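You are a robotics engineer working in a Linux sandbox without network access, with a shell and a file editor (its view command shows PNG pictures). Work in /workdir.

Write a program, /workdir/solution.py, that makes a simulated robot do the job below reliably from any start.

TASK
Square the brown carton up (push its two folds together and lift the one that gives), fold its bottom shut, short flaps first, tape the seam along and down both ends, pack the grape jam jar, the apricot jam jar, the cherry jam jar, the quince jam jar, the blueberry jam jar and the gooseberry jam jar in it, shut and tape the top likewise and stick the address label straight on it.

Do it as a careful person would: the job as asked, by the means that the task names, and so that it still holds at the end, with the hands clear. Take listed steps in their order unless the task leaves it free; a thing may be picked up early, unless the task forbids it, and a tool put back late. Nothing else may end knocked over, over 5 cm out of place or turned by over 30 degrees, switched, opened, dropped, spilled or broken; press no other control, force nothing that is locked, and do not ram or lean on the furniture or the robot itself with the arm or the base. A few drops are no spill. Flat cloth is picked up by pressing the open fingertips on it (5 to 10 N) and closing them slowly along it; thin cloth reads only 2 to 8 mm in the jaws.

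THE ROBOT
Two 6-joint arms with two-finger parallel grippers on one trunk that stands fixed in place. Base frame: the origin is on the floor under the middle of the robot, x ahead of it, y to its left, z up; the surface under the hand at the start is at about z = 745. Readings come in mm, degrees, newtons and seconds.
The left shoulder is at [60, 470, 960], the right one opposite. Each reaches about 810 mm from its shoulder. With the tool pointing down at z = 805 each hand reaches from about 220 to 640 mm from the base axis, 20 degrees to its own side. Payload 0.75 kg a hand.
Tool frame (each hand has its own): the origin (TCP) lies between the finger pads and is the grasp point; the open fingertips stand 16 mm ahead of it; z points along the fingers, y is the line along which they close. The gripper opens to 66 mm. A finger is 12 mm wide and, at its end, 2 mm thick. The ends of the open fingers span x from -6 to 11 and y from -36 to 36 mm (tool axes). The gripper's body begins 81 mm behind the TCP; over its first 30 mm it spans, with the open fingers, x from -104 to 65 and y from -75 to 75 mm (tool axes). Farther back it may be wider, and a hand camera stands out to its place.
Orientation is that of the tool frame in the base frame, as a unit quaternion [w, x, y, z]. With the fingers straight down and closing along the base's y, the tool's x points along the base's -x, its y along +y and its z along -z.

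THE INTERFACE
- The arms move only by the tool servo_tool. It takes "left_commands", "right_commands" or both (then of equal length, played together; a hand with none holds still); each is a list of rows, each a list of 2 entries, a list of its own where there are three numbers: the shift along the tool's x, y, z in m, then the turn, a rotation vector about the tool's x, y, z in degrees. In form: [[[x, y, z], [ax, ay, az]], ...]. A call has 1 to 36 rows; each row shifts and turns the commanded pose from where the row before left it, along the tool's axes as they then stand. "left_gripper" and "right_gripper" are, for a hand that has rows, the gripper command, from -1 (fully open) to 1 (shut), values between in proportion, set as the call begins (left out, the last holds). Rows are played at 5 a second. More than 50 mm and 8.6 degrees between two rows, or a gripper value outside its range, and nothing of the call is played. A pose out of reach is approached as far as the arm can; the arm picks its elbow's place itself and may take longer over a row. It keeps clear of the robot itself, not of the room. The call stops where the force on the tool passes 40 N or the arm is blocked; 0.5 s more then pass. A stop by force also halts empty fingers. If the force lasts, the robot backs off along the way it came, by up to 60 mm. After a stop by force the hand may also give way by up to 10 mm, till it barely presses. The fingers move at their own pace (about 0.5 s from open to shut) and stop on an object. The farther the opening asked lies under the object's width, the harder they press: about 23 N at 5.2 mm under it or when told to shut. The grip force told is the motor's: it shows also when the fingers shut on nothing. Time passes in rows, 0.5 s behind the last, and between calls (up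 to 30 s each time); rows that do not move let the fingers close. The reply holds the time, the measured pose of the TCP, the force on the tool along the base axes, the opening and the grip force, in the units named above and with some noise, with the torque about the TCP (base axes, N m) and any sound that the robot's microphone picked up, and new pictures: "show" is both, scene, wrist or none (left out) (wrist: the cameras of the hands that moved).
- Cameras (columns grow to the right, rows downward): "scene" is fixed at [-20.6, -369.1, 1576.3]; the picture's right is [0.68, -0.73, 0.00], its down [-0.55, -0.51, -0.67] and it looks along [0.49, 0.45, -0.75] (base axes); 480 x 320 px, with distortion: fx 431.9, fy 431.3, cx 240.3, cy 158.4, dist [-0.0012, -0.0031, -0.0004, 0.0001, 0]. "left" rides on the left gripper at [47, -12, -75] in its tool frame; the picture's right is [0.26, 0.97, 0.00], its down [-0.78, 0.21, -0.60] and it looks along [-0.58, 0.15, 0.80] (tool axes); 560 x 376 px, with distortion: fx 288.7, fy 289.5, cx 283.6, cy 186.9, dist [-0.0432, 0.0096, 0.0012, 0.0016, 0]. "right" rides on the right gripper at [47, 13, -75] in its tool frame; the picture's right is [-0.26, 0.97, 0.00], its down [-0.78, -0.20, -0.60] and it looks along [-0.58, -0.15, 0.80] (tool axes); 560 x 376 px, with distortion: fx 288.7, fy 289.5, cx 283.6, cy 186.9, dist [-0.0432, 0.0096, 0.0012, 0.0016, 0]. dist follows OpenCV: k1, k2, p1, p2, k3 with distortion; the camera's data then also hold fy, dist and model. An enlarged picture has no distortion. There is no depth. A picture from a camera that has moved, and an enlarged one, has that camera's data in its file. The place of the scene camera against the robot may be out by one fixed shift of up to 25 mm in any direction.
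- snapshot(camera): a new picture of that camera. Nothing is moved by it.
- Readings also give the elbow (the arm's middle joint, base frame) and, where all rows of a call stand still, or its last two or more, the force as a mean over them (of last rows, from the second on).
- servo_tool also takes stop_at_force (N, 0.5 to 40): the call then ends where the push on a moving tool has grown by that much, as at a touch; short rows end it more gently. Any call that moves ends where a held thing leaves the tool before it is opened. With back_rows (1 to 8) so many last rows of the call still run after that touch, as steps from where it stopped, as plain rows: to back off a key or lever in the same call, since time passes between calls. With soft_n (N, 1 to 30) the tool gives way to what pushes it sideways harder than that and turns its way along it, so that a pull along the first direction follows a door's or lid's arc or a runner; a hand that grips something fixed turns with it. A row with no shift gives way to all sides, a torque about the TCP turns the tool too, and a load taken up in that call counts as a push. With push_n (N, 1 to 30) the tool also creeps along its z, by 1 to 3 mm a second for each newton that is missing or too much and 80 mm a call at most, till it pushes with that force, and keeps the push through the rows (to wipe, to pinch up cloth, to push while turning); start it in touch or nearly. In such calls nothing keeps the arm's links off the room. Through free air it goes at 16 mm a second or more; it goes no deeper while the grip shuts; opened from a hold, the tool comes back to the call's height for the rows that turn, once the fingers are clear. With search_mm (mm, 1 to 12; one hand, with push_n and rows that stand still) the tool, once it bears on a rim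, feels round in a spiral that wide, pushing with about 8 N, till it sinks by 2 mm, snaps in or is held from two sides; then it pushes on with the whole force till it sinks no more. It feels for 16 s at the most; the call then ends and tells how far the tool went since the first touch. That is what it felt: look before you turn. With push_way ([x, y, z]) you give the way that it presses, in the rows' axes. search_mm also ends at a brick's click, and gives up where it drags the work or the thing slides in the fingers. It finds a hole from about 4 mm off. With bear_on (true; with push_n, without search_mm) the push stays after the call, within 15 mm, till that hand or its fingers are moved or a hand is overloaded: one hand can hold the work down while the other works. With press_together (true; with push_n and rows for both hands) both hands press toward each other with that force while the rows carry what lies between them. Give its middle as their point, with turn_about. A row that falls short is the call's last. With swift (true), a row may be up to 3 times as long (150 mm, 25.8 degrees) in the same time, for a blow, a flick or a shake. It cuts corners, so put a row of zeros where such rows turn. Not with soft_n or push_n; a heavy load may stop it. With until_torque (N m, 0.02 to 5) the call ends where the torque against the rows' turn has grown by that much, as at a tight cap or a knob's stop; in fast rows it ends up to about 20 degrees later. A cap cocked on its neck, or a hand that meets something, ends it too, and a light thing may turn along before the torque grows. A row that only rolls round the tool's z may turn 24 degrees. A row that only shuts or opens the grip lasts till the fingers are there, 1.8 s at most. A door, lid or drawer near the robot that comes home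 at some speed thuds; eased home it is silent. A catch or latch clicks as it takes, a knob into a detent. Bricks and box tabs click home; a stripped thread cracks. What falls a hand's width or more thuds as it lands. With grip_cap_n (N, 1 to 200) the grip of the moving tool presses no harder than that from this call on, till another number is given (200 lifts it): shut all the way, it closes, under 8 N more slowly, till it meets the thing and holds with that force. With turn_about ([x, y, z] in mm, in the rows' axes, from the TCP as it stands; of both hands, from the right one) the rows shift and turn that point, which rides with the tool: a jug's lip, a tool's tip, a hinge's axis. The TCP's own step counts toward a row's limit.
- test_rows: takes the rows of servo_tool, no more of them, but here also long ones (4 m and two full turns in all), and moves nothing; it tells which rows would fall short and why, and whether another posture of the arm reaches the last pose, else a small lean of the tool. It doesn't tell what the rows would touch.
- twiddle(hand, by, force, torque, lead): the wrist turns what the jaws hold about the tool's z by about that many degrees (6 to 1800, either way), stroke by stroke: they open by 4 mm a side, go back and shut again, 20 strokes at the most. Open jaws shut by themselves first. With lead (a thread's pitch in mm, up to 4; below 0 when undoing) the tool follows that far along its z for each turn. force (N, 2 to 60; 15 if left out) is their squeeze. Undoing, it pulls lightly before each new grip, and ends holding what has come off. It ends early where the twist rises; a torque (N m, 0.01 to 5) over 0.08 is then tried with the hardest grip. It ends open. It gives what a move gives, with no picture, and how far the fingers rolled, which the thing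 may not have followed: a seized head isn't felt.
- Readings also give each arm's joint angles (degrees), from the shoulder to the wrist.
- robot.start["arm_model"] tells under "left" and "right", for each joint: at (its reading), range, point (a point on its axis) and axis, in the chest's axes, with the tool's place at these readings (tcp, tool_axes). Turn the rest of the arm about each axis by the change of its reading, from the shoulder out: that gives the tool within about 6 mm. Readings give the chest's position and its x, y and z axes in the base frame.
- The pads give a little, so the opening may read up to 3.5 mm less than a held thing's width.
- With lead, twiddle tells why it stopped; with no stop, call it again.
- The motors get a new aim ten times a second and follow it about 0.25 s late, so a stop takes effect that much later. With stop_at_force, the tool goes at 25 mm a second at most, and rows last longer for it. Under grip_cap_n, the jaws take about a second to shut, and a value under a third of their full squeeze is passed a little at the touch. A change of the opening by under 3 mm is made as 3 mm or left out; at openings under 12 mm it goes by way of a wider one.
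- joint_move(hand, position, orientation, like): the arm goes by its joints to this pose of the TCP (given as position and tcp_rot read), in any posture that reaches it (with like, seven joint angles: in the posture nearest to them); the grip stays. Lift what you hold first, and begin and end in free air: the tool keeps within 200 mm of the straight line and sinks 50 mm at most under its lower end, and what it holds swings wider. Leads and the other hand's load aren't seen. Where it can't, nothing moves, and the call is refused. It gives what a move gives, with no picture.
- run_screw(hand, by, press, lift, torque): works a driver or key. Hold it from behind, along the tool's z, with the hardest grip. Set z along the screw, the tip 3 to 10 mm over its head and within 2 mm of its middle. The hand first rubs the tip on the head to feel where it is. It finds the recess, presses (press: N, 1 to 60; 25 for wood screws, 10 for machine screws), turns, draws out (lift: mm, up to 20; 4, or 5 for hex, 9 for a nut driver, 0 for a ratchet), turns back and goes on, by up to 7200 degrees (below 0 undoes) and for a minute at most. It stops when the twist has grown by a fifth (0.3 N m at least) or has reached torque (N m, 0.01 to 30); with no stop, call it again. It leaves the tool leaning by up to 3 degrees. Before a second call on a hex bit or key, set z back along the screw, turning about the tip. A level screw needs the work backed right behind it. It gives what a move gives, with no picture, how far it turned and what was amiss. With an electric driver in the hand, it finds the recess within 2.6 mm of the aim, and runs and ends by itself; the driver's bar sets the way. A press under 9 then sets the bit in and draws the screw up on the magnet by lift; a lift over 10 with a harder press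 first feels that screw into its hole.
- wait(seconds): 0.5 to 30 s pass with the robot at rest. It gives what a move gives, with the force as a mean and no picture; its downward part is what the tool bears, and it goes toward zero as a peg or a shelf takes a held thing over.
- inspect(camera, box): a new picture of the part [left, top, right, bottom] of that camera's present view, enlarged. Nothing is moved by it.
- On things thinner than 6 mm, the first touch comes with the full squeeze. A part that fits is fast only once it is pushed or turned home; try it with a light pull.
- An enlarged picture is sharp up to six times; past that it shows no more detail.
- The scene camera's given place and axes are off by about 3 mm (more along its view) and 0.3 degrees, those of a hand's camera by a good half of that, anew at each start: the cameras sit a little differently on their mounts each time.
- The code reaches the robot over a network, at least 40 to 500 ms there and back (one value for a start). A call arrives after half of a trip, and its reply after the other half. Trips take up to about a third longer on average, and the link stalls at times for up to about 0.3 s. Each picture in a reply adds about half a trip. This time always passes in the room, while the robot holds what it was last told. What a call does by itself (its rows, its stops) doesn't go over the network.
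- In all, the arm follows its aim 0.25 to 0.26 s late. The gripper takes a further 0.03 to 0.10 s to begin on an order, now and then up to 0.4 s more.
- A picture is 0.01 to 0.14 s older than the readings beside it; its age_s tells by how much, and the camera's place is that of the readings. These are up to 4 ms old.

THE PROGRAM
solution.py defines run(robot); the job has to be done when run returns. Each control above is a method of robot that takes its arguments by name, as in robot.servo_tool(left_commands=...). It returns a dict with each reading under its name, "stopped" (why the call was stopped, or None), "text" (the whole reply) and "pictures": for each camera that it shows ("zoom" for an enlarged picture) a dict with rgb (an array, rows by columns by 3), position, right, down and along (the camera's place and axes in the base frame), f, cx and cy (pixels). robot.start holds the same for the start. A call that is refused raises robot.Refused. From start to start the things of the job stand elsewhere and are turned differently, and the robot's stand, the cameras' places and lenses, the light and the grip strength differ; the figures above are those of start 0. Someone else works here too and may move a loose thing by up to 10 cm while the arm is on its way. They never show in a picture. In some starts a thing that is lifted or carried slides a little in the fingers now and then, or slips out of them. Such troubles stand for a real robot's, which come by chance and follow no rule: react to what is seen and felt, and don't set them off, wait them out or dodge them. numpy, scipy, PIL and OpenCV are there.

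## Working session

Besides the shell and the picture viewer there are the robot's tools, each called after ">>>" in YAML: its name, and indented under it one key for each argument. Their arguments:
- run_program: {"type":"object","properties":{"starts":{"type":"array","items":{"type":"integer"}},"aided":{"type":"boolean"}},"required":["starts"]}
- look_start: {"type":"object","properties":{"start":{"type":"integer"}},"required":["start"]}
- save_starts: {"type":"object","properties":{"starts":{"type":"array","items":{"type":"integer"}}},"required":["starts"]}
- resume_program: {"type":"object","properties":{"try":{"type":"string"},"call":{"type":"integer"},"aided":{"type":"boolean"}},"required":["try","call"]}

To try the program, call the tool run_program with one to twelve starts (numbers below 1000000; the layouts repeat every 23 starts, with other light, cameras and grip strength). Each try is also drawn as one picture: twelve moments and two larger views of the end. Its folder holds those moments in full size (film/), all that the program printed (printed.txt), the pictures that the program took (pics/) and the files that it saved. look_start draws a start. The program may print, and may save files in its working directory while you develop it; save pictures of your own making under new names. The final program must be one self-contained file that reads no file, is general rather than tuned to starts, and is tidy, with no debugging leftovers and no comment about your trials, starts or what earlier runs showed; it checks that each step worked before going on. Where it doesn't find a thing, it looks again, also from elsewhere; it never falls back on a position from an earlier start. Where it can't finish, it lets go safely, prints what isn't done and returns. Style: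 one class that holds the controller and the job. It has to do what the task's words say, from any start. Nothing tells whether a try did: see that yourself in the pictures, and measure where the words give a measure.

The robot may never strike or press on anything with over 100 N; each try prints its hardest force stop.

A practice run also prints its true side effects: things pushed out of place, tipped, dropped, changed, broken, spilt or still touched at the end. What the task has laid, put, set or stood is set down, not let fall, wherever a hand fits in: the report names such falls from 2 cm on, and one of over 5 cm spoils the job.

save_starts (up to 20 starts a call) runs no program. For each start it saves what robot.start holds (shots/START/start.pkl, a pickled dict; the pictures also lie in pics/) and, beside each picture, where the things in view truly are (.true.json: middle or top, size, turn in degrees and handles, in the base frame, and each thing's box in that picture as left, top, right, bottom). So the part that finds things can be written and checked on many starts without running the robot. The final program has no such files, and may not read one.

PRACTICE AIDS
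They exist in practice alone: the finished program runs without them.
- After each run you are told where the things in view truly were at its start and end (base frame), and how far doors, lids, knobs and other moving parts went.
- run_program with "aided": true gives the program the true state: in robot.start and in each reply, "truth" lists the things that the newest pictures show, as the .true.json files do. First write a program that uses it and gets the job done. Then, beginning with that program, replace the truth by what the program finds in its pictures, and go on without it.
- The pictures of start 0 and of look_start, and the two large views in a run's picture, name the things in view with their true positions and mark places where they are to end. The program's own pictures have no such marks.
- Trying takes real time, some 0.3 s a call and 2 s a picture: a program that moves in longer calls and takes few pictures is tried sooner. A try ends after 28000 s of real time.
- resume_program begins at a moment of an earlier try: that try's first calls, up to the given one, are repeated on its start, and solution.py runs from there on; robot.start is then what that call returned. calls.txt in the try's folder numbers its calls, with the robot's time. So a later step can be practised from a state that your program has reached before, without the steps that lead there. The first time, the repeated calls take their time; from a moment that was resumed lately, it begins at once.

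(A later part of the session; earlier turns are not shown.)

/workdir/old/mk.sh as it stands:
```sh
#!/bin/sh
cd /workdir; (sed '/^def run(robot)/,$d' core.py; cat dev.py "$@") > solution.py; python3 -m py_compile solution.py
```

```bash
cd /workdir && cat dev2.py mk.sh sm.sh lg.sh; ls runs | tail -30
```

```text
from scipy.optimize import least_squares
import resource, pickle, traceback, copy, time, os, sys
np.set_printoptions(precision=1, suppress=True, linewidth=250)
WALLS = ('front', 'right', 'back', 'left')
def short(t): return t['name'].replace('brown carton ', '').replace(' jam jar', '')
def true_tube(T):
    """middle, axes (u, n, w) and skew from truth parts"""
    def res(x):
        K = rot(x[3:6]); u, n, w = K.T; s = u*cos(x[6]) + n*sin(x[6]); A = x[:3] - 100*u - 70*s
        P = [A, A+200*u, A+200*u+140*s, A+140*s, A]; o = []
        for k, name in enumerate(WALLS):
            d = unit(P[k+1]-P[k]); m = np.cross(w, d); c = (P[k]+P[k+1])/2 - 1.75*m
            t = T.get('brown carton' if k == 0 else name+' wall')
            if t: o += list(c - t['centre'])
            if t and k: o += list(30*(w - t['axis'])) + [2*((180-x[6] if k == 2 else x[6]) - t['now'])]
            for e, sg in (('bottom', 1), ('top', -1)):
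                t = T.get(f'{name} {e} flap')
                if t:
                    pv = c + sg*HINGE[k % 2]*w
                    o += list(pv - t['pivot']) + list(.5*(pv + 35.5*(sg*w*cos(t['now']) + m*sin(t['now'])) - t['centre'])) + list(30*(-sg*d - t['axis']))
        return np.array(o)
    if len(res(np.zeros(7))) < 15: return None
    for v in ([90,0,0], [0,0,0], [180,0,0], [-90,0,0], [0,0,120], [0,170,0], [60,60,60]):
        s = least_squares(res, np.r_[350, 0, 800, v, 60], max_nfev=60)
        if np.sqrt(np.mean(s.fun**2)) < 1.5: return s.x[:3], rot(s.x[3:6]), s.x[6]
def true_state(T, guess):
    fit = true_tube(T)
    if fit is None: return None
    M, K, th = fit; G = rot(EZ, guess[2]) @ rot(EX, guess[3]); out = []
    for S, order, flip in (((1,1,1), (0,1,2,3), 0), ((-1,-1,1), (2,3,0,1), 0), ((1,-1,-1), (2,1,0,3), 1), ((-1,1,-1), (0,3,2,1), 1)):
        A = K*S; yaw = yaw_of(A[:, 0]); roll = np.degrees(np.arctan2(A[2, 1], A[2, 2]))
        fl = [T.get(f'{WALLS[k]} {e} flap', {}).get('now', guess[5+4*i+j]) for i, e in enumerate(('top', 'bottom') if flip else ('bottom', 'top')) for j, k in enumerate(order)]
        out.append((np.trace(G.T @ A), vec(*M[:2], guess[2]+wrap(yaw-guess[2]), roll, 180-th if flip else th, *fl), M[2], np.degrees(np.arcsin(A[2, 0]))))
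    return max(out, key=lambda o: o[0])[1:]
def fmt(s): return ' '.join(f'{x:.0f}' for x in s[:2]) + ' y%.1f r%.0f k%.1f [' % tuple(s[2:5]) + ' '.join(f'{x:.0f}' for x in s[5:9]) + '|' + ' '.join(f'{x:.0f}' for x in s[9:]) + ']'
class Dev(Packer):
    SKIP = ('robot', 'last', 'f', 'LOG', 'ST', 'n', 'DATA', 'fresh', 't0', 'last_view', 'troubles', 'stage', 'surveyed', 'way_back')
    def __init__(s, robot):
        s.f = open('log.txt', 'w'); s.LOG = []; s.ST = {}; s.n = 0; s.T = {}; s.fresh = {}; s.DATA = []; s.stage = ''; s.quiet = 0; s.troubles = 0; s.t0 = time.time()
        s.dry = getattr(robot, 'dry', False) is True
        super().__init__(robot); s.absorb(robot.start)
        if 'RESUME' in globals() and not s.dry:
            s.n, S = pickle.load(open('/workdir/runs/'+RESUME[0]+'/st.pkl', 'rb'))[RESUME[1]]; s.__dict__.update(S)
    def absorb(s, r):
        if r.get('truth') is not None and r.get('pictures'):
            s.fresh = {short(t): t for t in r['truth']}
            for n, t in s.fresh.items():
                if n in s.T and (n in JARS or n in ('red tape gun', 'label feeder', 'jam jar board', 'jam parcel leaflet')) and not s.way_back and t['centre'][2] < 790 and s.T[n]['centre'][2] < 790 and np.linalg.norm(vec(*t['centre'])-s.T[n]['centre']) > 8: s.note('MOVED', n, s.T[n]['centre'], t['centre'], s.T[n].get('yaw'), t.get('yaw'), 'call', s.n)
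            s.T.update(s.fresh)
    def mark(s, name):
        s.ST[name] = (s.n, copy.deepcopy({k: v for k, v in s.__dict__.items() if k not in s.SKIP and not callable(v)}))
        pickle.dump(s.ST, open('st.pkl', 'wb')); s.note('MARK', name, 'call', s.n, 't%.0f' % s.last['t'], 'cpu%.0f' % time.process_time(), 'mb%d' % (resource.getrusage(0).ru_maxrss/1024))
    def note(s, *a):
        if str(a[0]) != 'choose' or not s.quiet: print(*a, file=s.f, flush=True)
    def opening(s, *a):
        s.quiet += 1; r = super().opening(*a); s.quiet -= 1; return r
    def choose(s, *a, **k):
        s.quiet += 1; r = super().choose(*a, **k); s.quiet -= 1; return r
    def plan(s, hand, *a, **k):
        maker, value = s.choose(hand, *a, **k)
        if value < 8: s.note('  PLAN', hand, sys._getframe(1).f_code.co_name, round(value), [x for x in maker.args if np.ndim(x) == 0])
        if value < -8: raise RuntimeError(f"the {hand} hand has no room")
        return maker
    def call(s, tool, **a):
        r = super().call(tool, **a); s.n += 1; s.absorb(r)
        if tool in ('servo_tool', 'joint_move') and not s.dry:
            hands = [h for h in HANDS if h+'_commands' in a or a.get('hand') == h]
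            o = f"{s.n} {sys._getframe(1).f_code.co_name[0]}{s.where()}"
            for h in hands: o += f" |{h[0]} {s.measured(h)[0].round()} e{s.lag(h).round(1)} F{np.array(r[h+'_ft_force']).round()} w{r[h+'_gripper_width']:.0f}"
            if r.get('stopped'): o += ' STOP ' + r['stopped'][:130]
            if 'out of reach' in r['text']: o += ' TEXT ' + r['text'][r['text'].find('out of reach')-20:][:260].replace('\n', ' ')
            if r.get('heard'): o += ' HEARD ' + str(r['heard'])
            s.note('.' + ' '.join(o.replace('. ', ' ').replace('.]', ']').replace('-0 ', '0 ').replace('-0]', '0]').split()).replace('[ ', '['))
        return r
    def where(s):
        f = sys._getframe(2)
        while f.f_code.co_name in ('play', 'move', 'swing', 'go', 'shift', 'grip', 'move_both', 'go_both', 'call', 'roll'): f = f.f_back
        return f' {f.f_code.co_name}:{f.f_lineno}'
    def view(s, hand):
        if s.dry: return {'hand': hand}
        v = super().view(hand); v['truth'] = s.fresh; v['n'] = s.n; v['arms'] = {h: (s.arm[h], s.read_joints(h)+s.errors[h][:6], s.last[h+'_gripper_width']) for h in HANDS}
        s.last_view = v; return v
    def scene(s):
        s.call('snapshot', camera='scene'); return s.fresh
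    def keep(s, kind, views, **k):
        s.DATA.append(dict(kind=kind, stage=s.stage, n=s.n, views=[{**{k: x for k, x in v.items() if k not in ('colour', 'likeness')}, 'rgb': cv2.imencode('.png', v['rgb'])[1], 'clear': None} for v in views], things=copy.deepcopy(s.things), **k))
    def truth_of(s, views):
        T = {}
        for v in views: T.update(v['truth'])
        return T
    def aided(s): return s.robot.start.get('truth') is not None or bool(s.T)
    def note_box(s, views, guesses, x, support):
        true = None; by = sys._getframe(1).f_code.co_name
        if s.aided(): true = true_state({**s.scene(), **s.truth_of(views)}, x); true = true and true[0]
        s.keep('carton', views, guesses=list(guesses), true=true, by=by, found=x)
        e = '' if true is None else ' err ' + ' '.join('%.0f' % v for v in (x-true)[:9])
        bad = true is not None and (abs(x-true)[:5].max() > 6 or abs(x-true)[5:9].max() > 12) or borne_out(support) < 0.55
        s.note('  BOX' if by == 'find_carton' else '  CONF' if bad else '.conf', fmt(x), '%.2f/%d' % (borne_out(support), len(support)) + (e if bad or by == 'find_carton' else ''))
    def note_views(s, kind, views): s.keep(kind, views, box=s.box)
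    def note_sight(s, name, x, support):
        t = s.T.get({'tape gun': 'red tape gun', 'label': 'address label'}.get(name, name)); e = ''
        if t and name not in ('board', 'leaflet'):
            true = vec(*t['handles'][0][:2], t['yaw']) if name == 'tape gun' else vec(*t['centre'][:2], t['yaw']+90 if name == 'label' else t['centre'][2]+28.5)
            e = 'err ' + ' '.join('%.0f' % v for v in x-true)
        by = sys._getframe(2).f_code.co_name; quiet = by in ('sight_all', '<listcomp>') or (borne_out(support) > .5 and (not e or abs(x-true).max() < 7))
        if by not in ('sight_all', '<listcomp>'): s.keep('sight', [s.last_view], name=name, found=x, true=t, by=by)
        s.note('.see' if quiet else '  SEE', by, name, ' '.join('%.0f' % v for v in x), '%.2f/%d' % (borne_out(support), len(support)), e)
    def note_seat(s, seat, support):
        s.keep('seat', [s.last_view], found=seat); g = s.aided() and s.scene().get('red tape gun'); e = ''
        if g:
            p, R = s.measured('right'); H = (vec(*g['handles'][0])-p) @ R; d = down(0, -34) @ ((vec(*g['centre'])-p) @ R - H)
            pitch = 34 + np.degrees(np.arctan2(-d[2], d[0])); e = 'true %s %.1f' % ((-down(0, -pitch) @ H).round(), pitch)
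        s.note('  seat', seat, '%.2f' % borne_out(support), e)
    def note_trouble(s, e):
        s.note('TROUBLE', '/'.join(f'{x.name}:{x.lineno}' for x in traceback.extract_tb(e.__traceback__)[1:][-4:]), str(e)[:150], 'call', s.n); s.note_state()
        s.troubles += 1
        if s.troubles >= globals().get('MAXTROUBLE', 8): raise KeyError('enough')
    def note_state(s):
        if not s.aided() or s.box is None: return
        t = true_state(s.scene(), s.box); s.note('.state' if sys._getframe(1).f_code.co_name != 'note_trouble' else '  state', 'none' if t is None else fmt(t[0]) + ' z%.0f p%.0f' % (t[1]-TABLE, t[2]))
    def survey(s):
        views = super().survey(); s.surveyed = views; return views
    def find_things(s):
        try: super().find_things()
        finally: s.keep('survey', s.__dict__.pop('surveyed', []), errors=copy.deepcopy(s.errors), true=dict(s.T))
    def note_roller(s, top, u):
        g = s.aided() and s.scene().get('red tape gun')
        if not g: return
        grasp = seat_of(s.seat)
        H, C = vec(*g['handles'][0]), vec(*g['centre']); p, R = s.measured('right'); Z = R @ grasp[1].T @ EZ; d = unit(C-H); Z = unit(Z-d*(d@Z))
        X = rot(Z, -10.4) @ d; P = C + 141.5*X - 51*np.cross(Z, X); A = np.c_[u, np.cross(EZ, u), EZ]; P0 = p + R @ grasp[1].T @ (ROLLER - grasp[0])
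        t = true_state(s.fresh, s.box); T = top if t is None else vec(*t[0][:2], t[1]+50.25)
        s.note('.   roller', ((P-T) @ A).round(), 'vs model', ((P-P0) @ A).round(), 'box', ((T-top) @ A).round())
    def note_jars(s):
        if not s.aided(): return
        s.view('left'); M, u, w = s.upright()
        s.note('.jars', *[f"{n[:3]}{((vec(*t['centre'])-vec(*M[:2], TABLE)) @ np.c_[u, w, EZ]).round().astype(int).tolist()}t{t['tilt']}" for n, t in s.fresh.items() if n in JARS and np.linalg.norm(t['centre']-M) < 110])
    def note_label(s, place, support):
        M, u, w = s.upright(); s.keep('label', [s.last_view], box=s.box, found=place)
        o = ('  label', ((vec(*place[:2], 0)-M) @ np.c_[u, w]).round(), round(place[2]-s.box[2]), '%.2f' % borne_out(support))
        if s.aided():
            s.scene(); L = s.T['address label']
            o += ('true', ((vec(*L['centre'])-M) @ np.c_[u, w, EZ]).round(), 'yaw', round(wrap(L['yaw']+90-s.box[2])), 'tilt', L['tilt'], L['foot_top_z'])
        s.note(*o)
    def steps(s):
        steps = list(enumerate(super().steps()))
        if 'RESUME' in globals():
            first = RESUME[1]
            if isinstance(first, str): first = 2 if first == 'shut1' else 10; steps[first] = (first, ('tape', lambda e=first == 2, once=[1]: (once and once.pop() and s.tape_end(e), s.close_end(e))))
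            steps = steps[first:]
        def wrapped(k, name, step):
            if s.stage != name: s.stage = name; s.note('==', k, name); s.mark(k)
            if k >= globals().get('UNTIL', 99): raise KeyError('until')
            step()
        return [(name, partial(wrapped, k, name, step)) for k, (name, step) in steps]
def run(robot):
    b = Dev(robot)
    try: b.work(); b.note('END t%.0f calls %d real %.0f cpu %.0f' % (b.last['t'], b.n, time.time()-b.t0, time.process_time()))
    except Exception as e: b.note('EXC', '/'.join(f'{x.name}:{x.lineno}' for x in traceback.extract_tb(e.__traceback__)[2:]), repr(e)); print('EXC', b.stage, repr(e))
    pickle.dump(b.DATA, open('data.pkl', 'wb'))
    return b
#!/bin/sh
# mk.sh ["RESUME=(..)"] : dev build
cd /workdir; (cat p1_geo.py p2_img.py p2b_fit.py p3_ctl.py p4_vis.py p5_job.py dev2.py; for a in "$@"; do echo "$a"; done) > solution.py; python3 -m py_compile solution.py
#!/bin/sh
# sm.sh run-prefix: troubles and notable lines of all its starts
for d in /workdir/runs/$1_*; do echo "# $(basename $d)"; grep -E "${P:-^TROUBLE|^EXC|^END|^MOVED|^NO |CONF|SEE|SHOVE|label \[|  state|PLAN.* -}" $d/log.txt | sed 's/-0 /0 /g; s/\[0 0 0 0|0 0 0 0\]//; s/(the readings.*call/call/; s/; the commanded.*call/ call/; s/stopped in row//' | cut -c1-${C:-170} | head -${N:-14}; done
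#!/bin/sh
# lg.sh run [from-pattern] [to-pattern]: log without the swings
sed -n "/${2:-^}/,/${3:-^NEVER}/p" /workdir/runs/$1*/log.txt | grep -vE '^\.[0-9]+ s |^MARK| park:' | grep -vE "${X:-^NEVER}" | sed 's/-0 /0 /g; s/-0|/0|/g; s/-0]/0]/g; s/\[0 0 0 0|0 0 0 0\]//g' | cut -c1-${C:-170}
117_start26
117_start9
118_start0
118_start21
118_start28
118_start29
119_start1
119_start10
119_start13
119_start14
119_start19
119_start2
119_start21
119_start28
119_start29
119_start4
119_start7
119_start8
120_start47
120_start48
120_start51
120_start52
120_start54
120_start56
120_start57
120_start58
120_start59
120_start60
120_start61
120_start62
```

```bash
cd /workdir && for s in 47 48 59; do echo "### $s"; X='^\.see|^calib' C=200 ./lg.sh 120_start$s 'STAND' | head -48; done
```

```text
### 47
STAND [355.   40.   74.6] 26
.conf 355 54 y4.4 r90 k38.0 [-2 -1 -4 -1|-2 0 2 0] 0.81/217
.101 p carry:1547 |r [336 -24 848] e[0.6 1.1 1.2] F[-1 0 0] w66
.102 p pinch:1538 |r [336 -24 849] e[0.4 1.5 2 ] F[0 0 0] w3
.103 p carry:1550 |r [304 29 959] e[-2.2 2.4 0.3] F[2 4 0] w2
.104 p carry:1551 |r [294 31 949] e[1.1 1 3.9] F[-1 -1 0] w2
.state 371 48 y74.3 r174 k128.1 [1 -5 -3 0|-2 0 0 -2] z126 p2
.106 p carry:1556 |r [294 31 949] e[1.3 0.7 3.9] F[1 1 1] w30
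.107 p carry:1557 |r [277 13 1020] e[-0.4 0.3 -1.5] F[2 4 0] w30
  BOX 371 35 y66.2 r0 k50.9 [-1 -1 -2 0|2 1 1 1] 0.87/413 err -2 -1 0 0 0 -1 -1 0 1
.conf 371 36 y66.1 r0 k50.6 [-2 -1 -3 -2|2 1 1 1] 0.89/198
.118 p square_up:1593 |l [381 194 889] e[0.8 0.8 0.6] F[-1 2 -1] w60 |r [361 -124 888] e[-1.3 -1.2 -0.5] F[-4 -1 -2] w60
.119 p square_up:1594 |l [381 191 889] e[0.9 1 1 ] F[0 1 0] w26 |r [362 -121 888] e[0.1 -0.9 0 ] F[-1 0 -2] w26
.120 p square_up:1595 |l [379 195 889] e[-0.2 -0.8 0.2] F[3 -1 -3] w26 |r [362 -125 888] e[-0.6 0.4 -0.2] F[2 0 -2] w26
.121 p square_up:1598 |l [380 194 889] e[1.2 2.7 0.3] F[0 2 0] w21 |r [364 -123 888] e[1.7 -1.7 -0.7] F[1 -1 -2] w18 STOP stopped in row 5 (left hand): the held thing left the tool; the commanded pose
TROUBLE square_up:1598/move_both:1018/play:1001/check:970 stopped in row 5 (left hand): the held thing left the tool; the commanded pose is now the measured one call 121
  state 375 35 y74.2 r0 k30.9 [0 0 -2 -1|2 1 1 -1] z119 p-0
.123 p let_go:2243 |l [381 194 889] e[0.2 -0.2 0.7] F[0 0 -6] w46
.124 p draw_off:2233 |l [379 240 944] e[0.3 -1.6 6 ] F[1 -1 -1] w46
.125 p let_go:2243 |r [366 -124 890] e[1.5 -0.9 2.3] F[0 -1 -6] w43
.126 p draw_off:2233 |r [367 -169 945] e[1.4 1.8 7.5] F[0 0 -2] w43
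  BOX 363 35 y80.5 r0 k33.6 [1 1 -1 -4|2 1 1 -2] 0.85/403 err 0 5 0 0 1 1 1 1 -2
.conf 360 33 y85.2 r0 k34.4 [0 1 2 -2|2 1 1 -2] 0.70/254
.139 p square_up:1593 |l [351 191 888] e[-1.1 0.8 -0.1] F[-2 1 -1] w60 |r [372 -120 890] e[-1.6 0 1.3] F[-4 -2 -1] w60
.140 p square_up:1594 |l [353 188 889] e[0.6 0.9 1 ] F[-2 1 -1] w26 |r [374 -117 889] e[0.3 0 1 ] F[1 0 -1] w26
.141 p square_up:1595 |l [348 204 888] e[-2.2 0 -0.5] F[-3 0 -2] w26 |r [374 -134 887] e[-1.5 -0.1 -1 ] F[-2 -1 -1] w26
.142 p square_up:1598 |l [350 202 890] e[0.2 1.5 1.4] F[0 0 0] w15 |r [378 -132 889] e[2.7 -2 0.7] F[3 0 -1] w14
.143 p square_up:1599 |l [350 201 890] e[-0.1 9.7 1.6] F[0 2 0] w13 |r [378 -132 889] e[2.7 -10.1 0.6] F[0 -2 1] w14 STOP stopped in row 1 (left hand): the held thing left the tool; the commanded pose
TROUBLE square_up:1599/move_both:1018/play:1001/check:970 stopped in row 1 (left hand): the held thing left the tool; the commanded pose is now the measured one call 143
  state 367 39 y88.4 r-3 k14.7 [0 0 -2 -1|2 1 1 -2] z120 p0
.145 p let_go:2243 |l [350 201 891] e[-0.4 -0.7 1.3] F[0 -1 -6] w38
.146 p draw_off:2233 |l [344 247 945] e[0.2 -2.2 6.1] F[-3 0 -1] w38
.147 p let_go:2243 |r [378 -131 890] e[-0.1 0.6 1.3] F[0 0 -5] w39
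.148 p draw_off:2233 |r [384 -177 945] e[0.9 2.4 6.8] F[1 -1 -4] w39
  BOX 384 42 y80.1 r0 k27.3 [0 0 1 0|3 1 2 0] 0.84/358 err -2 2 0 0 1 0 0 4 2
.conf 384 40 y80.6 r0 k26.7 [1 -2 -1 -2|3 1 1 0] 0.77/245
.163 p square_up:1593 |l [382 193 889] e[0.7 0.6 0.4] F[2 0 -2] w60 |r [385 -108 889] e[-0.5 0 0.3] F[-2 -2 0] w60
.164 p square_up:1594 |l [382 191 889] e[0.5 1.3 0.6] F[-2 1 -1] w26 |r [386 -104 889] e[0 0.9 0.8] F[1 0 -2] w26
.165 p square_up:1595 |l [378 215 887] e[-1.1 0.7 -1.3] F[3 0 -3] w26 |r [388 -130 888] e[-0.1 -0.2 -0.6] F[0 1 -2] w26
.166 p square_up:1598 |l [381 212 889] e[1.1 2 0.5] F[1 1 -1] w12 |r [390 -127 888] e[2.2 -1.8 -0.6] F[0 -1 -1] w11
.167 p square_up:1599 |l [381 205 888] e[2 4.6 -0.6] F[2 3 -2] w12 |r [392 -119 889] e[3.9 -3.4 0.7] F[1 -3 0] w11
.168 p square_up:1598 |l [380 198 889] e[0.4 1.8 0.5] F[1 0 -2] w19 |r [389 -112 890] e[2 -0.8 1.4] F[3 1 0] w19
.169 p square_up:1599 |l [382 185 887] e[3.2 5.9 -1.4] F[2 3 -1] w19 |r [393 -100 888] e[5.6 -5.5 -0.5] F[2 -2 0] w20
.170 p square_up:1598 |l [382 180 889] e[2 2.3 0.2] F[-2 1 0] w26 |r [388 -95 888] e[1.1 -2.3 -0.4] F[-1 -1 0] w26
.171 p square_up:1599 |l [390 137 887] e[15.5 23.5 -1.8] F[-2 2 0] w26 |r [448 -79 888] e[57.5 -50.1 -0.5] F[2 1 0] w26 STOP stopped in row 13 (right hand): the arm was blocked; the commanded pose is 
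TROUBLE square_up:1599/move_both:1018/play:1001/check:970 stopped in row 13 (right hand): the arm was blocked; the commanded pose is now the measured one call 171
  state 417 26 y101.1 r0 k6.0 [3 0 -2 -2|3 0 2 -1] z119 p0
.173 p let_go:2243 |l [391 136 890] e[0.8 -0.9 3.1] F[3 0 -4] w51
### 48
STAND [345.   40.   84.6] 18
.conf 356 74 y4.3 r90 k37.9 [-1 3 -2 -1|-2 0 2 0] 0.81/244
.99 p carry:1547 |r [336 -3 849] e[0 0.4 0.1] F[-1 -1 -1] w66
.100 p pinch:1538 |r [336 -3 850] e[0.7 0.7 1.4] F[-2 -1 0] w3
.101 p carry:1550 |r [297 19 959] e[-2.5 0.4 0 ] F[-2 -2 -2] w3
.102 p carry:1551 |r [288 21 953] e[2.1 2.2 7.9] F[1 1 4] w3
.state 355 56 y85.2 r172 k131.9 [-3 15 -1 -1|0 0 0 0] z129 p4
.104 p carry:1556 |r [287 21 952] e[1 1.3 7.3] F[-1 -3 1] w31
.105 p carry:1557 |r [273 -1 1021] e[-0.2 -0.8 -0.8] F[-1 -4 -4] w30
  BOX 356 35 y72.0 r0 k46.6 [0 0 0 0|1 1 0 0] 0.88/433 err 1 -1 -1 0 -1 0 0 0 1
.conf 356 36 y72.3 r0 k46.6 [1 2 -2 0|1 1 0 0] 0.84/201
.116 p square_up:1593 |l [353 193 889] e[-0.2 0 0.9] F[0 0 -2] w60 |r [357 -124 889] e[-0.9 -0.4 0.9] F[-2 -1 -2] w60
.117 p square_up:1594 |l [354 191 889] e[0 0.1 0.6] F[-2 1 -1] w26 |r [358 -121 889] e[0.4 -0.6 1 ] F[1 0 -1] w27
.118 p square_up:1595 |l [352 198 889] e[-0.9 -0.3 0.3] F[-1 0 -2] w26 |r [358 -128 889] e[-0.7 0.5 0.7] F[0 1 -2] w27
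.119 p square_up:1598 |l [354 195 888] e[1.4 0.5 0.1] F[2 1 0] w17 |r [360 -126 889] e[1.5 -1.4 0.3] F[-4 -2 1] w17
.120 p square_up:1599 |l [356 195 888] e[4.1 5.6 -0.1] F[0 6 0] w17 |r [362 -125 888] e[2.9 -5.1 -0.1] F[-4 -5 -1] w16
.121 p square_up:1598 |l [353 189 890] e[0.2 0.1 1.3] F[-2 1 0] w20 |r [358 -120 888] e[-1.3 -1.3 -0.6] F[-3 -2 -1] w19
.122 p square_up:1599 |l [355 185 889] e[2.5 12.8 0.9] F[-1 1 0] w19 |r [360 -114 889] e[1.5 -12.3 0.1] F[0 0 0] w20 STOP stopped in row 3 (left hand): the held thing left the tool; the commanded pose
TROUBLE square_up:1599/move_both:1018/play:1001/check:970 stopped in row 3 (left hand): the held thing left the tool; the commanded pose is now the measured one call 122
  state 355 36 y82.1 r0 k20.8 [0 0 0 -1|1 1 0 0] z119 p0
.124 p let_go:2243 |l [355 184 890] e[0.1 -0.5 0.7] F[-2 -1 -6] w44
.125 p draw_off:2233 |l [350 231 944] e[1.6 -1 5.5] F[0 -1 -2] w44
.126 p let_go:2243 |r [362 -113 892] e[1.4 1 3.4] F[3 2 -5] w45
.127 p draw_off:2233 |r [367 -160 945] e[1.1 1.2 7.3] F[0 0 0] w45
  BOX 365 34 y78.3 r0 k34.4 [3 1 0 1|3 4 0 0] 0.86/379 err 2 -3 0 0 1 3 1 1 2
.conf 365 36 y78.9 r0 k33.0 [1 1 0 0|3 4 0 -1] 0.79/229
.142 p square_up:1593 |l [360 190 889] e[-0.2 0.4 0.5] F[-2 1 0] w60 |r [370 -122 889] e[-1.2 -0.4 0.8] F[-3 -2 1] w60
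.143 p square_up:1594 |l [360 188 889] e[-0.2 0.5 0.1] F[-2 1 -1] w26 |r [370 -118 889] e[-0.3 0.3 0.5] F[0 0 0] w26
.144 p square_up:1595 |l [357 203 889] e[-0.9 -0.4 0.2] F[-1 0 -1] w26 |r [372 -134 888] e[-0.2 0.7 -0.3] F[4 3 -2] w26
.145 p square_up:1598 |l [359 201 889] e[1.1 1.1 0.5] F[-1 0 2] w14 |r [373 -134 888] e[1.1 -2.8 -0.3] F[0 0 0] w14 STOP stopped in row 5 (left hand): the held thing left the tool; the commanded pose 
TROUBLE square_up:1598/move_both:1018/play:1001/check:970 stopped in row 5 (left hand): the held thing left the tool; the commanded pose is now the measured one call 145
  state 362 28 y84.7 r5 k18.8 [0 0 0 -1|3 4 0 -1] z121 p-0
.147 p let_go:2243 |l [359 200 890] e[-0.2 -0.8 1.4] F[-1 0 -6] w39
.148 p draw_off:2233 |l [356 248 944] e[1.1 -0.6 6.3] F[-2 0 0] w39
.149 p let_go:2243 |r [374 -133 892] e[0.9 0.8 3.4] F[0 1 -4] w40
.150 p draw_off:2233 |r [378 -179 946] e[0.8 1.8 8.3] F[-2 1 0] w40
  BOX 351 27 y87.2 r0 k30.6 [0 0 -1 0|4 3 1 -1] 0.83/475 err 1 -1 0 0 -1 0 0 0 1
.conf 351 29 y87.4 r0 k30.5 [1 2 0 -1|3 3 0 -1] 0.77/232
.163 p square_up:1593 |l [326 178 889] e[-0.1 0.1 0.7] F[-1 0 -2] w60 |r [375 -125 888] e[-0.7 -0.2 -0.6] F[-3 -1 -2] w60
.164 p square_up:1594 |l [326 176 888] e[-0.7 0.7 -0.1] F[-2 1 0] w26 |r [376 -121 889] e[0.4 0.1 0.7] F[-1 -2 1] w26
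.165 p square_up:1595 |l [322 195 889] e[-0.2 0 0.3] F[0 -1 -2] w26 |r [380 -141 888] e[-0.3 0.2 -0.4] F[3 1 -2] w26
.166 p square_up:1598 |l [324 193 888] e[1 1.5 0 ] F[-1 2 0] w13 |r [381 -139 888] e[1.4 -1.7 -0.3] F[1 0 -1] w13
.167 p square_up:1599 |l [322 183 888] e[-1.3 1.4 -0.8] F[0 2 0] w14 |r [379 -129 889] e[0.7 -0.3 0.8] F[0 0 1] w13
.168 p square_up:1598 |l [325 179 889] e[0.4 0.6 0.5] F[1 0 0] w19 |r [378 -125 889] e[0.6 -0.3 0.8] F[-2 -1 0] w19
.169 p square_up:1599 |l [328 163 888] e[0.8 2 -0.7] F[0 0 -2] w19 |r [380 -112 887] e[4.1 -4.5 -1.4] F[2 -2 -2] w20
.170 p square_up:1598 |l [329 160 890] e[1.2 0.5 1.4] F[2 1 2] w26 |r [376 -108 887] e[1.3 -1.9 -1.8] F[-1 0 -3] w26
.171 p square_up:1599 |l [337 111 887] e[4.2 14.9 -1.4] F[-1 1 3] w25 |r [425 -93 885] e[57.1 -50.1 -3.9] F[12 4 -3] w26 STOP stopped in row 12 (left hand): the force on the tool passed its limit at 4
TROUBLE square_up:1599/move_both:1018/play:1001/check:970 stopped in row 12 (left hand): the force on the tool passed its limit at 40 N (the readings are from after the stop); the commanded pose is no
### 59
STAND [360.  -15.   74.4] 54
.conf 354 -63 y0.4 r90 k37.5 [-3 -2 -1 1|-3 1 1 -1] 0.79/229
.97 p carry:1547 |r [342 -139 851] e[-1.1 0.5 1.2] F[-2 -1 0] w66
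.98 p pinch:1538 |r [345 -140 852] e[1.7 0.1 2.2] F[0 0 1] w3
.99 p carry:1550 |r [314 -16 958] e[-1.7 -1.8 -0.6] F[-4 -6 -3] w2
.100 p carry:1551 |r [304 -11 951] e[2.3 -0.2 6.4] F[4 6 8] w2
.state 371 -4 y74.1 r173 k128.1 [-5 -2 0 2|-1 -1 0 0] z125 p-0
.102 p carry:1556 |r [304 -11 950] e[2.1 0 5.3] F[3 4 2] w30
.103 p carry:1557 |r [286 -27 1021] e[-0.4 0.4 -0.7] F[0 2 0] w30
  BOX 371 -14 y70.0 r0 k50.7 [1 -4 -1 1|0 2 0 -1] 0.85/420 err 4 -4 -1 0 0 1 -3 0 1
.conf 372 -12 y70.4 r0 k50.7 [-1 -2 -2 0|0 2 0 -1] 0.87/192
.114 p square_up:1593 |l [369 145 887] e[-0.1 0.5 -1.1] F[-1 2 -3] w60 |r [371 -173 888] e[-0.9 -0.7 -0.4] F[-1 0 -2] w60
.115 p square_up:1594 |l [369 141 889] e[-0.3 0 0.3] F[-2 2 1] w26 |r [372 -170 889] e[-0.2 -0.9 1 ] F[-3 -2 1] w26
.116 p square_up:1595 |l [369 145 889] e[-0.1 -1.3 0.9] F[0 -1 1] w26 |r [372 -174 888] e[-0.6 1.3 -0.6] F[-1 1 -2] w26
.117 p square_up:1598 |l [372 145 890] e[3.5 1.9 1.4] F[0 0 0] w18 |r [375 -175 888] e[2.5 -3.8 -0.1] F[-1 0 0] w18 STOP stopped in row 5 (left hand): the held thing left the tool; the commanded pose 
TROUBLE square_up:1598/move_both:1018/play:1001/check:970 stopped in row 5 (left hand): the held thing left the tool; the commanded pose is now the measured one call 117
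  state 368 -13 y78.3 r0 k29.6 [0 -1 -1 0|0 1 0 -1] z119 p0
.119 p let_go:2243 |l [372 145 891] e[0.2 0.1 1.4] F[0 -1 -5] w44
.120 p draw_off:2233 |l [368 189 946] e[1 -2.7 7.1] F[4 -2 -1] w44
.121 p let_go:2243 |r [376 -174 892] e[1.6 0.9 3.9] F[3 0 -5] w43
.122 p draw_off:2233 |r [378 -222 944] e[-0.5 0.6 5.8] F[-6 0 0] w43
  BOX 378 -16 y76.9 r0 k38.7 [3 0 -1 1|1 4 0 -2] 0.85/387 err 6 -3 0 0 1 3 1 1 1
.conf 378 -16 y77.4 r0 k37.7 [0 -2 -1 -1|1 4 0 -2] 0.81/216
.138 p square_up:1593 |l [372 142 889] e[0 0.4 0.8] F[-3 1 2] w60 |r [384 -173 889] e[-0.5 1 0.5] F[-1 -2 -1] w60
.139 p square_up:1594 |l [371 139 889] e[-0.8 0.6 0.5] F[-2 1 0] w26 |r [386 -171 889] e[1 -0.3 0.9] F[-1 0 -1] w26
.140 p square_up:1595 |l [369 151 887] e[-1.2 0.1 -1.1] F[-2 0 1] w26 |r [385 -184 889] e[-1 -0.1 0.3] F[3 1 -3] w26
.141 p square_up:1598 |l [373 149 888] e[2.5 1.5 -0.9] F[4 1 -2] w16 |r [387 -182 889] e[0.8 -2.5 0.2] F[0 -3 -1] w15
.142 p square_up:1599 |l [377 148 887] e[7.5 8.9 -1.3] F[-1 7 0] w16 |r [392 -182 889] e[6 -9.6 0.2] F[1 -7 1] w13
.143 p square_up:1598 |l [374 142 887] e[3.7 4.5 -1.3] F[0 4 0] w16 |r [392 -180 889] e[6.3 -9.6 1 ] F[-5 -6 3] w20
.144 p square_up:1599 |l [370 119 889] e[-0.2 -1 0.7] F[3 -2 0] w19 |r [385 -153 888] e[-0.4 -0.2 0 ] F[-4 -1 -1] w19
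.145 p square_up:1598 |l [372 119 889] e[0.9 0.4 0.4] F[0 0 -1] w25 |r [386 -152 889] e[0.5 -0.9 0.6] F[-2 -1 0] w26
.146 p square_up:1599 |l [386 79 885] e[17.8 24.9 -3.6] F[2 -3 -1] w24 |r [438 -141 885] e[51.9 -53.1 -3.4] F[12 3 -3] w26 STOP stopped in row 12 (left hand): the force on the tool passed its limit at
TROUBLE square_up:1599/move_both:1018/play:1001/check:970 stopped in row 12 (left hand): the force on the tool passed its limit at 40 N (the readings are from after the stop); the commanded pose is no
  state 408 -28 y102.1 r-1 k6.1 [1 -2 2 -1|1 4 0 -1] z119 p-0
.148 p let_go:2243 |l [386 79 889] e[0.4 0.1 3.7] F[0 -1 -6] w50
.149 p draw_off:2233 |l [363 119 945] e[2 -0.8 10.1] F[1 -2 0] w50
.150 p let_go:2243 |r [438 -139 895] e[0 2.1 9.5] F[6 2 -4] w51
.151 p draw_off:2233 |r [451 -182 949] e[-3.1 3.5 14 ] F[1 1 -1] w51
  BOX 434 -25 y91.8 r0 k26.9 [2 0 1 0|4 5 -1 -2] 0.85/751 err 6 -3 0 0 0 1 1 1 1
  CONF 435 -25 y92.0 r0 k26.9 [2 -1 1 -1|4 5 -1 -2] 0.79/240 err 7 -3 0 0 0 1 0 0 -0
.174 p square_up:1593 |l [400 121 887] e[-1.2 -0.2 -1.1] F[-2 0 -2] w60 |r [466 -171 894] e[-0.5 0.5 5.9] F[-5 -1 3] w60
.175 p square_up:1594 |l [402 118 888] e[-0.5 -0.2 -0.1] F[-3 1 -2] w26 |r [465 -169 893] e[-0.5 -0.6 4.5] F[-4 -2 1] w26
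.176 p square_up:1595 |l [395 143 889] e[-0.2 0.4 0.5] F[0 -1 -1] w26 |r [472 -193 892] e[-0.2 -0.4 3.1] F[-2 -1 2] w26
.177 p square_up:1598 |l [397 141 889] e[1.1 2.8 0.9] F[2 0 0] w13 |r [473 -192 892] e[1.3 -3.2 3.3] F[-7 -2 2] w12
.178 p square_up:1599 |l [400 135 890] e[3 6 1.2] F[-6 8 1] w14 |r [478 -192 891] e[8.5 -12 2 ] F[-7 -6 1] w13
.179 p square_up:1598 |l [402 127 890] e[3.4 2.9 1.3] F[0 4 1] w20 |r [473 -181 891] e[4.4 -6.2 2.2] F[-6 -4 1] w20
.180 p square_up:1599 |l [411 120 889] e[9 12.7 0.8] F[-8 14 4] w22 |r [482 -183 890] e[17.6 -24 1.3] F[-2 -10 1] w21
.181 p square_up:1598 |l [402 107 888] e[-0.8 1 -0.3] F[-2 2 -1] w24 |r [466 -158 891] e[1.5 -1.2 2.3] F[-2 -2 0] w26
```

```bash
cd /workdir && grep -n "def square_up" -A32 bak/p5_job.py; grep -n "def cradling" -A10 bak/p1_geo.py; for s in 52 56 58 60 62; do echo "## $s"; grep -E "square_up|BOX|state" runs/120_start$s/log.txt | grep -v '^\.[0-9]* s ' | sed -n 3,26p | cut -c1-170 | grep -E "square_up|BOX" | head -16; done 2>&1 | head -70
```

```text
195:    def square_up(self):
196-        """Squeeze the two folds toward each other, farther each time, until the tube springs back square."""
197-        def room(hand):
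198-            poses = [cradling(hand, self.box, *key) for key in ((self.box[4], 70), (self.box[4],), (150,))]
199-            return self.suits(hand, poses)[0]
200-
201-        farthest = 142
202-        for _ in range(6):
203-            tube, skew = self.box, self.box[4]
204-            if skew > 85:
205-                return
206-            if abs(fold_line(tube) - 90) > 25 or min(map(room, HANDS)) < -5:
207-                upright = self.standing(skew)
208-                self.turn_to(upright[:2], upright[2])
209-                continue
210-            hands = {hand: partial(cradling, hand, tube) for hand in HANDS}
211-            self.go_both(hands, [(skew, 70), (skew,), (150,)])
212-            self.confirm()
213-            self.move_both(hands, (skew, 8), grip=60, step=15)
214-            self.move_both(hands, (skew, 5), grip=26)
215-            self.move_both(hands, *[(angle, -4) for angle in np.linspace(skew, farthest, 12)], step=10)
216-            self.note_state()
217-            self.call("wait", seconds=6)
218-            self.move_both(hands, *[(angle,) for angle in np.linspace(farthest, 80, 7)], (80, 40), step=10)
219-            self.find_carton(changed(tube, yaw=tube[2] + diagonal(skew)[1] - diagonal(90)[1], skew=90), tube)
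220-            farthest += 5 * (self.box[4] > 65)
221-        raise RuntimeError("the carton won't stay square")
222-
223-    def clasp(self, hands, path, steps):
224-        """Take the carton between both hands by its end walls, and let it go again; the path's keys are for `tipping`."""
225-        self.go_both(hands, path)
226-        self.confirm()
227-        legs = [(path[1:2], 12, 0), (path[2:3], 2, 7), *[(path[a:b], step, 7) for a, b, step in steps],
472:def cradling(hand, state, skew, gap=0):
473-    """The half-open jaws round a fold of the standing tube, as it is squeezed from this state to that skew."""
474-    length, angle = diagonal(skew)
475-    out = -SIDE[hand] * heading(fold_line(state) - angle + skew / 2)
476-    point = vec(*state[:2], TABLE + 138) - SIDE[hand] * (length / 2 + gap) * heading(fold_line(state))
477-    R = frame(slant(-out, 60), x=-EZ)
478-    return tips_at(point + out * (BOARD - 13 * cos(skew / 2)) / sin(skew / 2) + 6 * R[:, 0] * np.sign(R[:, 0] @ out), R)
479-
480-
481-def carrying(start, end, lift, flap, along, turn, pitch, roll):
482-    """Poses that take an upper long flap in the jaws, lift the carton by it and set it down in another state.
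## 52
  BOX 369 28 y6.0 r90 k1.4 [0 0 0 0|0 0 0 0] 0.79/235 err 0 -4 0 -0 -1 -0 0 0 0
  BOX 350 25 y6.0 r90 k40.2 [-0 2 -3 -3|-0 0 0 -0] 0.79/307 err 2 -5 -1 0 -1 0 0 -3 -2
  BOX 306 -132 y-3.7 r90 k50.8 [-8 8 -1 4|-4 5 2 4] 0.59/540 err 2 -3 -1 -0 5 -8 7 5 2
  BOX 370 52 y68.6 r0 k53.1 [-1 -0 -6 4|2 0 1 2] 0.85/404 err 2 -5 -1 -0 -2 -1 -1 0 3
.158 p square_up:1593 |l [370 210 888] e[-0.5 0.2 -0.3] F[1 0 -2] w60 |r [371 -105 889] e[1 0.2 0.1] F[2 0 -1] w60
.159 p square_up:1594 |l [370 208 888] e[-0.3 0.5 -0.6] F[-1 0 -2] w26 |r [370 -103 889] e[0.2 -0.4 0.4] F[-1 1 -2] w26
.160 p square_up:1595 |l [369 211 888] e[-0.6 -0.4 -0.3] F[2 0 -2] w26 |r [369 -107 888] e[-1.9 0 -0.5] F[1 1 -2] w26
.161 p square_up:1598 |l [370 208 888] e[0 0.6 -0.5] F[2 2 1] w19 |r [370 -104 889] e[-0.6 -0.8 0.4] F[-5 -3 0] w19
.162 p square_up:1599 |l [371 193 888] e[2.2 3.9 0.1] F[0 1 -2] w18 |r [374 -88 889] e[2.3 -3.3 0.7] F[-4 -4 0] w19
.163 p square_up:1598 |l [371 190 889] e[2.5 3.2 1.1] F[0 1 1] w24 |r [375 -85 890] e[3.8 -2.3 1.3] F[2 -1 0] w26
.164 p square_up:1599 |l [369 132 886] e[6.1 8.4 -2.2] F[2 3 -3] w28 |r [380 -24 887] e[3.3 -5.5 -1 ] F[3 -2 -2] w26
.167 p square_up:1602 |l [368 229 889] e[-0.9 -0.4 0.7] F[2 0 -1] w27 |r [370 -124 889] e[-1.4 0.8 0.2] F[-1 1 -2] w25
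  BOX 370 48 y52.1 r0 k98.1 [1 -0 -6 5|3 2 1 3] 0.87/373 err 3 -6 0 -0 -1 1 -1 1 4
  BOX 333 22 y-35.4 r0 k90.3 [3 1 -12 3|3 3 1 2] 0.85/379 err 2 -5 -0 0 2 3 0 -4 1
  BOX 340 16 y-35.2 r0 k89.5 [4 1 -9 2|3 3 1 2] 0.85/387 err 2 -5 -0 0 1 4 0 -1 1
  BOX 340 16 y-35.2 r0 k89.5 [4 1 -8 2|3 3 1 2] 0.86/387 err 2 -5 -0 0 1 4 0 -1 1
## 56
  BOX 355 55 y2.9 r90 k37.0 [-4 -1 -4 -2|-2 0 0 -0] 0.75/305 err 2 1 0 -0 -2 0 0 0 0
  BOX 361 34 y73.3 r0 k51.4 [0 -0 -0 0|1 2 1 -0] 0.88/417 err 3 2 -1 0 -0 0 -0 1 0
.118 p square_up:1593 |l [349 192 888] e[-0.8 -0.2 -0.4] F[-1 0 1] w60 |r [373 -124 888] e[0.5 0.1 -0.2] F[2 1 -1] w60
.119 p square_up:1594 |l [350 189 888] e[-0.3 0.3 -0.5] F[-1 0 -3] w26 |r [373 -120 889] e[1 0.5 0.6] F[3 1 1] w26
.120 p square_up:1595 |l [349 194 889] e[-0.6 -0.1 0.6] F[2 -1 -2] w26 |r [370 -124 887] e[-3 1.6 -1 ] F[-1 1 -2] w26
.121 p square_up:1598 |l [349 192 889] e[-0.1 1.7 0.2] F[-2 1 0] w18 |r [374 -123 888] e[1.6 -1.5 -0.5] F[1 0 -2] w18
.122 p square_up:1599 |l [350 173 889] e[0.1 2.2 0.6] F[-2 2 -1] w18 |r [375 -105 888] e[2.3 -2.1 -0.9] F[3 0 -3] w18
.123 p square_up:1598 |l [353 171 888] e[2.2 2.2 -0.1] F[2 0 -3] w26 |r [374 -103 888] e[2.5 -2.6 -0.3] F[0 -3 0] w26
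.124 p square_up:1599 |l [357 115 887] e[7.8 10.2 -1.2] F[0 8 2] w25 |r [379 -45 887] e[5.8 -8.2 -1.3] F[-4 -9 0] w26
.127 p square_up:1602 |l [348 210 889] e[0.3 -0.2 1 ] F[0 -1 1] w27 |r [374 -141 888] e[-1.2 0.8 0.1] F[0 -1 -1] w26
  BOX 362 31 y55.2 r0 k98.6 [1 -1 -1 -0|1 1 -0 0] 0.89/383 err 4 0 0 0 0 1 -1 -0 -0
  BOX 343 6 y146.2 r0 k87.9 [2 0 -5 1|3 0 -1 1] 0.86/369 err 6 2 -0 -0 1 2 0 -4 1
  BOX 343 6 y146.2 r0 k87.7 [2 0 -5 1|3 1 -1 1] 0.87/368 err 6 2 -0 -0 1 2 0 -4 1
  BOX 344 7 y-33.6 r0 k87.3 [-6 22 2 1|-1 1 3 1] 0.85/400 err 5 2 -0 -0 1 -5 1 2 1
  BOX 345 11 y-33.3 r0 k87.6 [-2 22 2 22|-1 0 3 2] 0.86/428 err 5 3 -0 0 1 -0 1 2 1
  BOX 343 11 y-34.3 r0 k87.7 [-2 53 -0 53|-0 0 2 2] 0.85/413 err 4 3 -0 0 1 -1 1 1 -0
## 58
  BOX 358 49 y1.4 r90 k36.8 [-2 -2 -3 -2|-2 -1 1 -1] 0.83/329 err -1 -3 -0 -0 -2 0 0 -3 0
  BOX 375 46 y75.5 r0 k50.7 [-0 -0 -3 -1|1 2 0 -1] 0.89/423 err 0 -3 -1 -0 -1 -0 -0 -0 1
.116 p square_up:1593 |l [358 205 888] e[0 1.1 -0.2] F[-2 1 -1] w60 |r [392 -111 889] e[0 -0.1 0.8] F[0 0 -1] w60
.117 p square_up:1594 |l [358 201 888] e[-0.5 0 -0.5] F[-2 2 -3] w26 |r [391 -108 890] e[-0.2 -0.2 1.2] F[-2 0 -1] w26
.118 p square_up:1595 |l [358 206 890] e[0.7 0 1.5] F[0 1 2] w26 |r [392 -115 888] e[-1.1 -1.6 0 ] F[-1 0 -2] w26
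.119 p square_up:1598 |l [358 203 888] e[-0.3 0.9 0 ] F[0 1 -2] w18 |r [392 -111 890] e[0 -1.2 1.3] F[0 -1 0] w18
.120 p square_up:1599 |l [359 187 888] e[0.6 3.6 -0.7] F[-4 4 -2] w16 |r [394 -96 889] e[2.8 -5.5 1.1] F[2 -2 0] w18
.121 p square_up:1598 |l [363 183 888] e[3.5 2.3 -0.3] F[2 2 -1] w26 |r [394 -92 891] e[3.5 -4.7 2.1] F[-4 -4 1] w26
.122 p square_up:1599 |l [365 124 886] e[4.3 7.5 -2.1] F[0 6 0] w26 |r [394 -31 889] e[5.2 -7.1 0.6] F[-5 -6 0] w26
.125 p square_up:1602 |l [354 224 888] e[-1.4 1.4 -0.7] F[2 0 -4] w26 |r [394 -128 886] e[-1.1 1.1 -1.9] F[0 0 -3] w26
  BOX 369 46 y54.3 r0 k98.9 [0 -1 -3 -3|2 1 0 -0] 0.90/378 err 0 -4 0 -0 0 0 -1 0 -1
  BOX 324 16 y-35.6 r0 k90.2 [2 1 -3 -3|2 2 1 -1] 0.87/358 err 1 -4 -0 -0 1 2 1 -0 -2
  BOX 334 11 y-35.4 r0 k89.8 [2 1 -3 -3|2 3 1 -2] 0.88/369 err 1 -4 -0 -0 1 2 1 -0 -2
  BOX 334 11 y-35.4 r0 k89.7 [2 1 -3 -3|2 4 1 -2] 0.88/371 err 1 -4 -0 -0 1 2 1 -0 -2
  BOX 333 4 y-31.6 r0 k86.8 [0 24 -3 -2|2 3 1 -1] 0.84/390 err 1 -4 -0 0 1 2 2 -0 -1
## 60
  BOX 365 -75 y0.3 r90 k0.7 [0 0 0 0|0 0 0 0] 0.70/245 err -3 4 0 -0 -1 -0 0 -0 0
  BOX 353 -80 y0.8 r90 k37.5 [2 5 -3 -2|-1 0 0 -1] 0.65/316 err 1 3 -0 -0 -1 2 7 -5 -2
  BOX 359 -31 y81.4 r0 k50.6 [1 -1 -2 2|3 2 1 0] 0.87/434 err 1 3 -0 -0 -1 0 0 -1 2
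.131 p square_up:1593 |l [326 124 889] e[-0.9 0.2 0.4] F[-1 1 -2] w60 |r [391 -185 887] e[-0.3 0.7 -1 ] F[-2 -1 -2] w60
.132 p square_up:1594 |l [326 121 888] e[-1.1 -0.2 -0.7] F[-2 0 -3] w26 |r [391 -183 887] e[0.1 -0.2 -1.8] F[0 0 -3] w26
.133 p square_up:1595 |l [327 126 889] e[1.3 -0.3 0.5] F[4 -2 -1] w26 |r [392 -188 887] e[-1.3 0.3 -1.2] F[3 0 -2] w26
.134 p square_up:1598 |l [328 123 889] e[1.9 0.6 0.5] F[2 1 0] w17 |r [395 -189 888] e[2.7 -4.8 -0.7] F[-1 -4 0] w18
.135 p square_up:1599 |l [330 105 888] e[0.8 1.8 0 ] F[-1 2 2] w18 |r [391 -168 888] e[2.2 -2.5 -0.2] F[4 -1 0] w19
.136 p square_up:1598 |l [331 103 888] e[0.4 2 -0.1] F[-3 4 0] w26 |r [391 -166 888] e[3.1 -3.7 0.1] F[-1 -2 0] w26
.137 p square_up:1599 |l [346 47 887] e[8.1 9.5 -1.6] F[-3 10 0] w27 |r [389 -110 887] e[8.3 -11.3 -1.4] F[-4 -8 0] w26
.140 p square_up:1602 |l [320 142 889] e[-1.6 0 0.1] F[-1 0 0] w26 |r [397 -204 889] e[0.2 -0.3 0.2] F[3 0 -2] w25
  BOX 365 -32 y61.1 r0 k98.9 [0 -7 -1 2|3 0 1 1] 0.85/414 err -0 2 1 -0 -0 0 -5 0 2
  BOX 347 4 y144.5 r0 k89.5 [-1 -4 -3 1|1 -0 2 2] 0.84/398 err 2 1 -0 0 1 -1 -2 -1 1
  BOX 336 8 y144.4 r0 k89.2 [-2 -4 -1 2|2 -0 2 2] 0.84/390 err 2 2 0 -0 1 -0 -2 1 2
  BOX 336 9 y144.3 r0 k89.4 [-2 -4 -4 1|2 -0 1 2] 0.84/389 err 2 2 0 -0 1 -0 -2 -2 1
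  BOX 336 6 y-34.9 r0 k88.7 [-3 25 -1 -3|1 2 1 0] 0.81/412 err 2 3 0 0 1 -1 3 0 -2
## 62
  BOX 366 48 y5.8 r90 k2.7 [0 0 0 0|0 0 0 0] 0.79/240 err -1 -5 0 0 1 0 0 0 0
  BOX 352 48 y5.1 r90 k37.6 [-2 13 -3 -3|-2 -0 0 0] 0.76/336 err 2 -5 -1 0 -1 0 0 0 0
```

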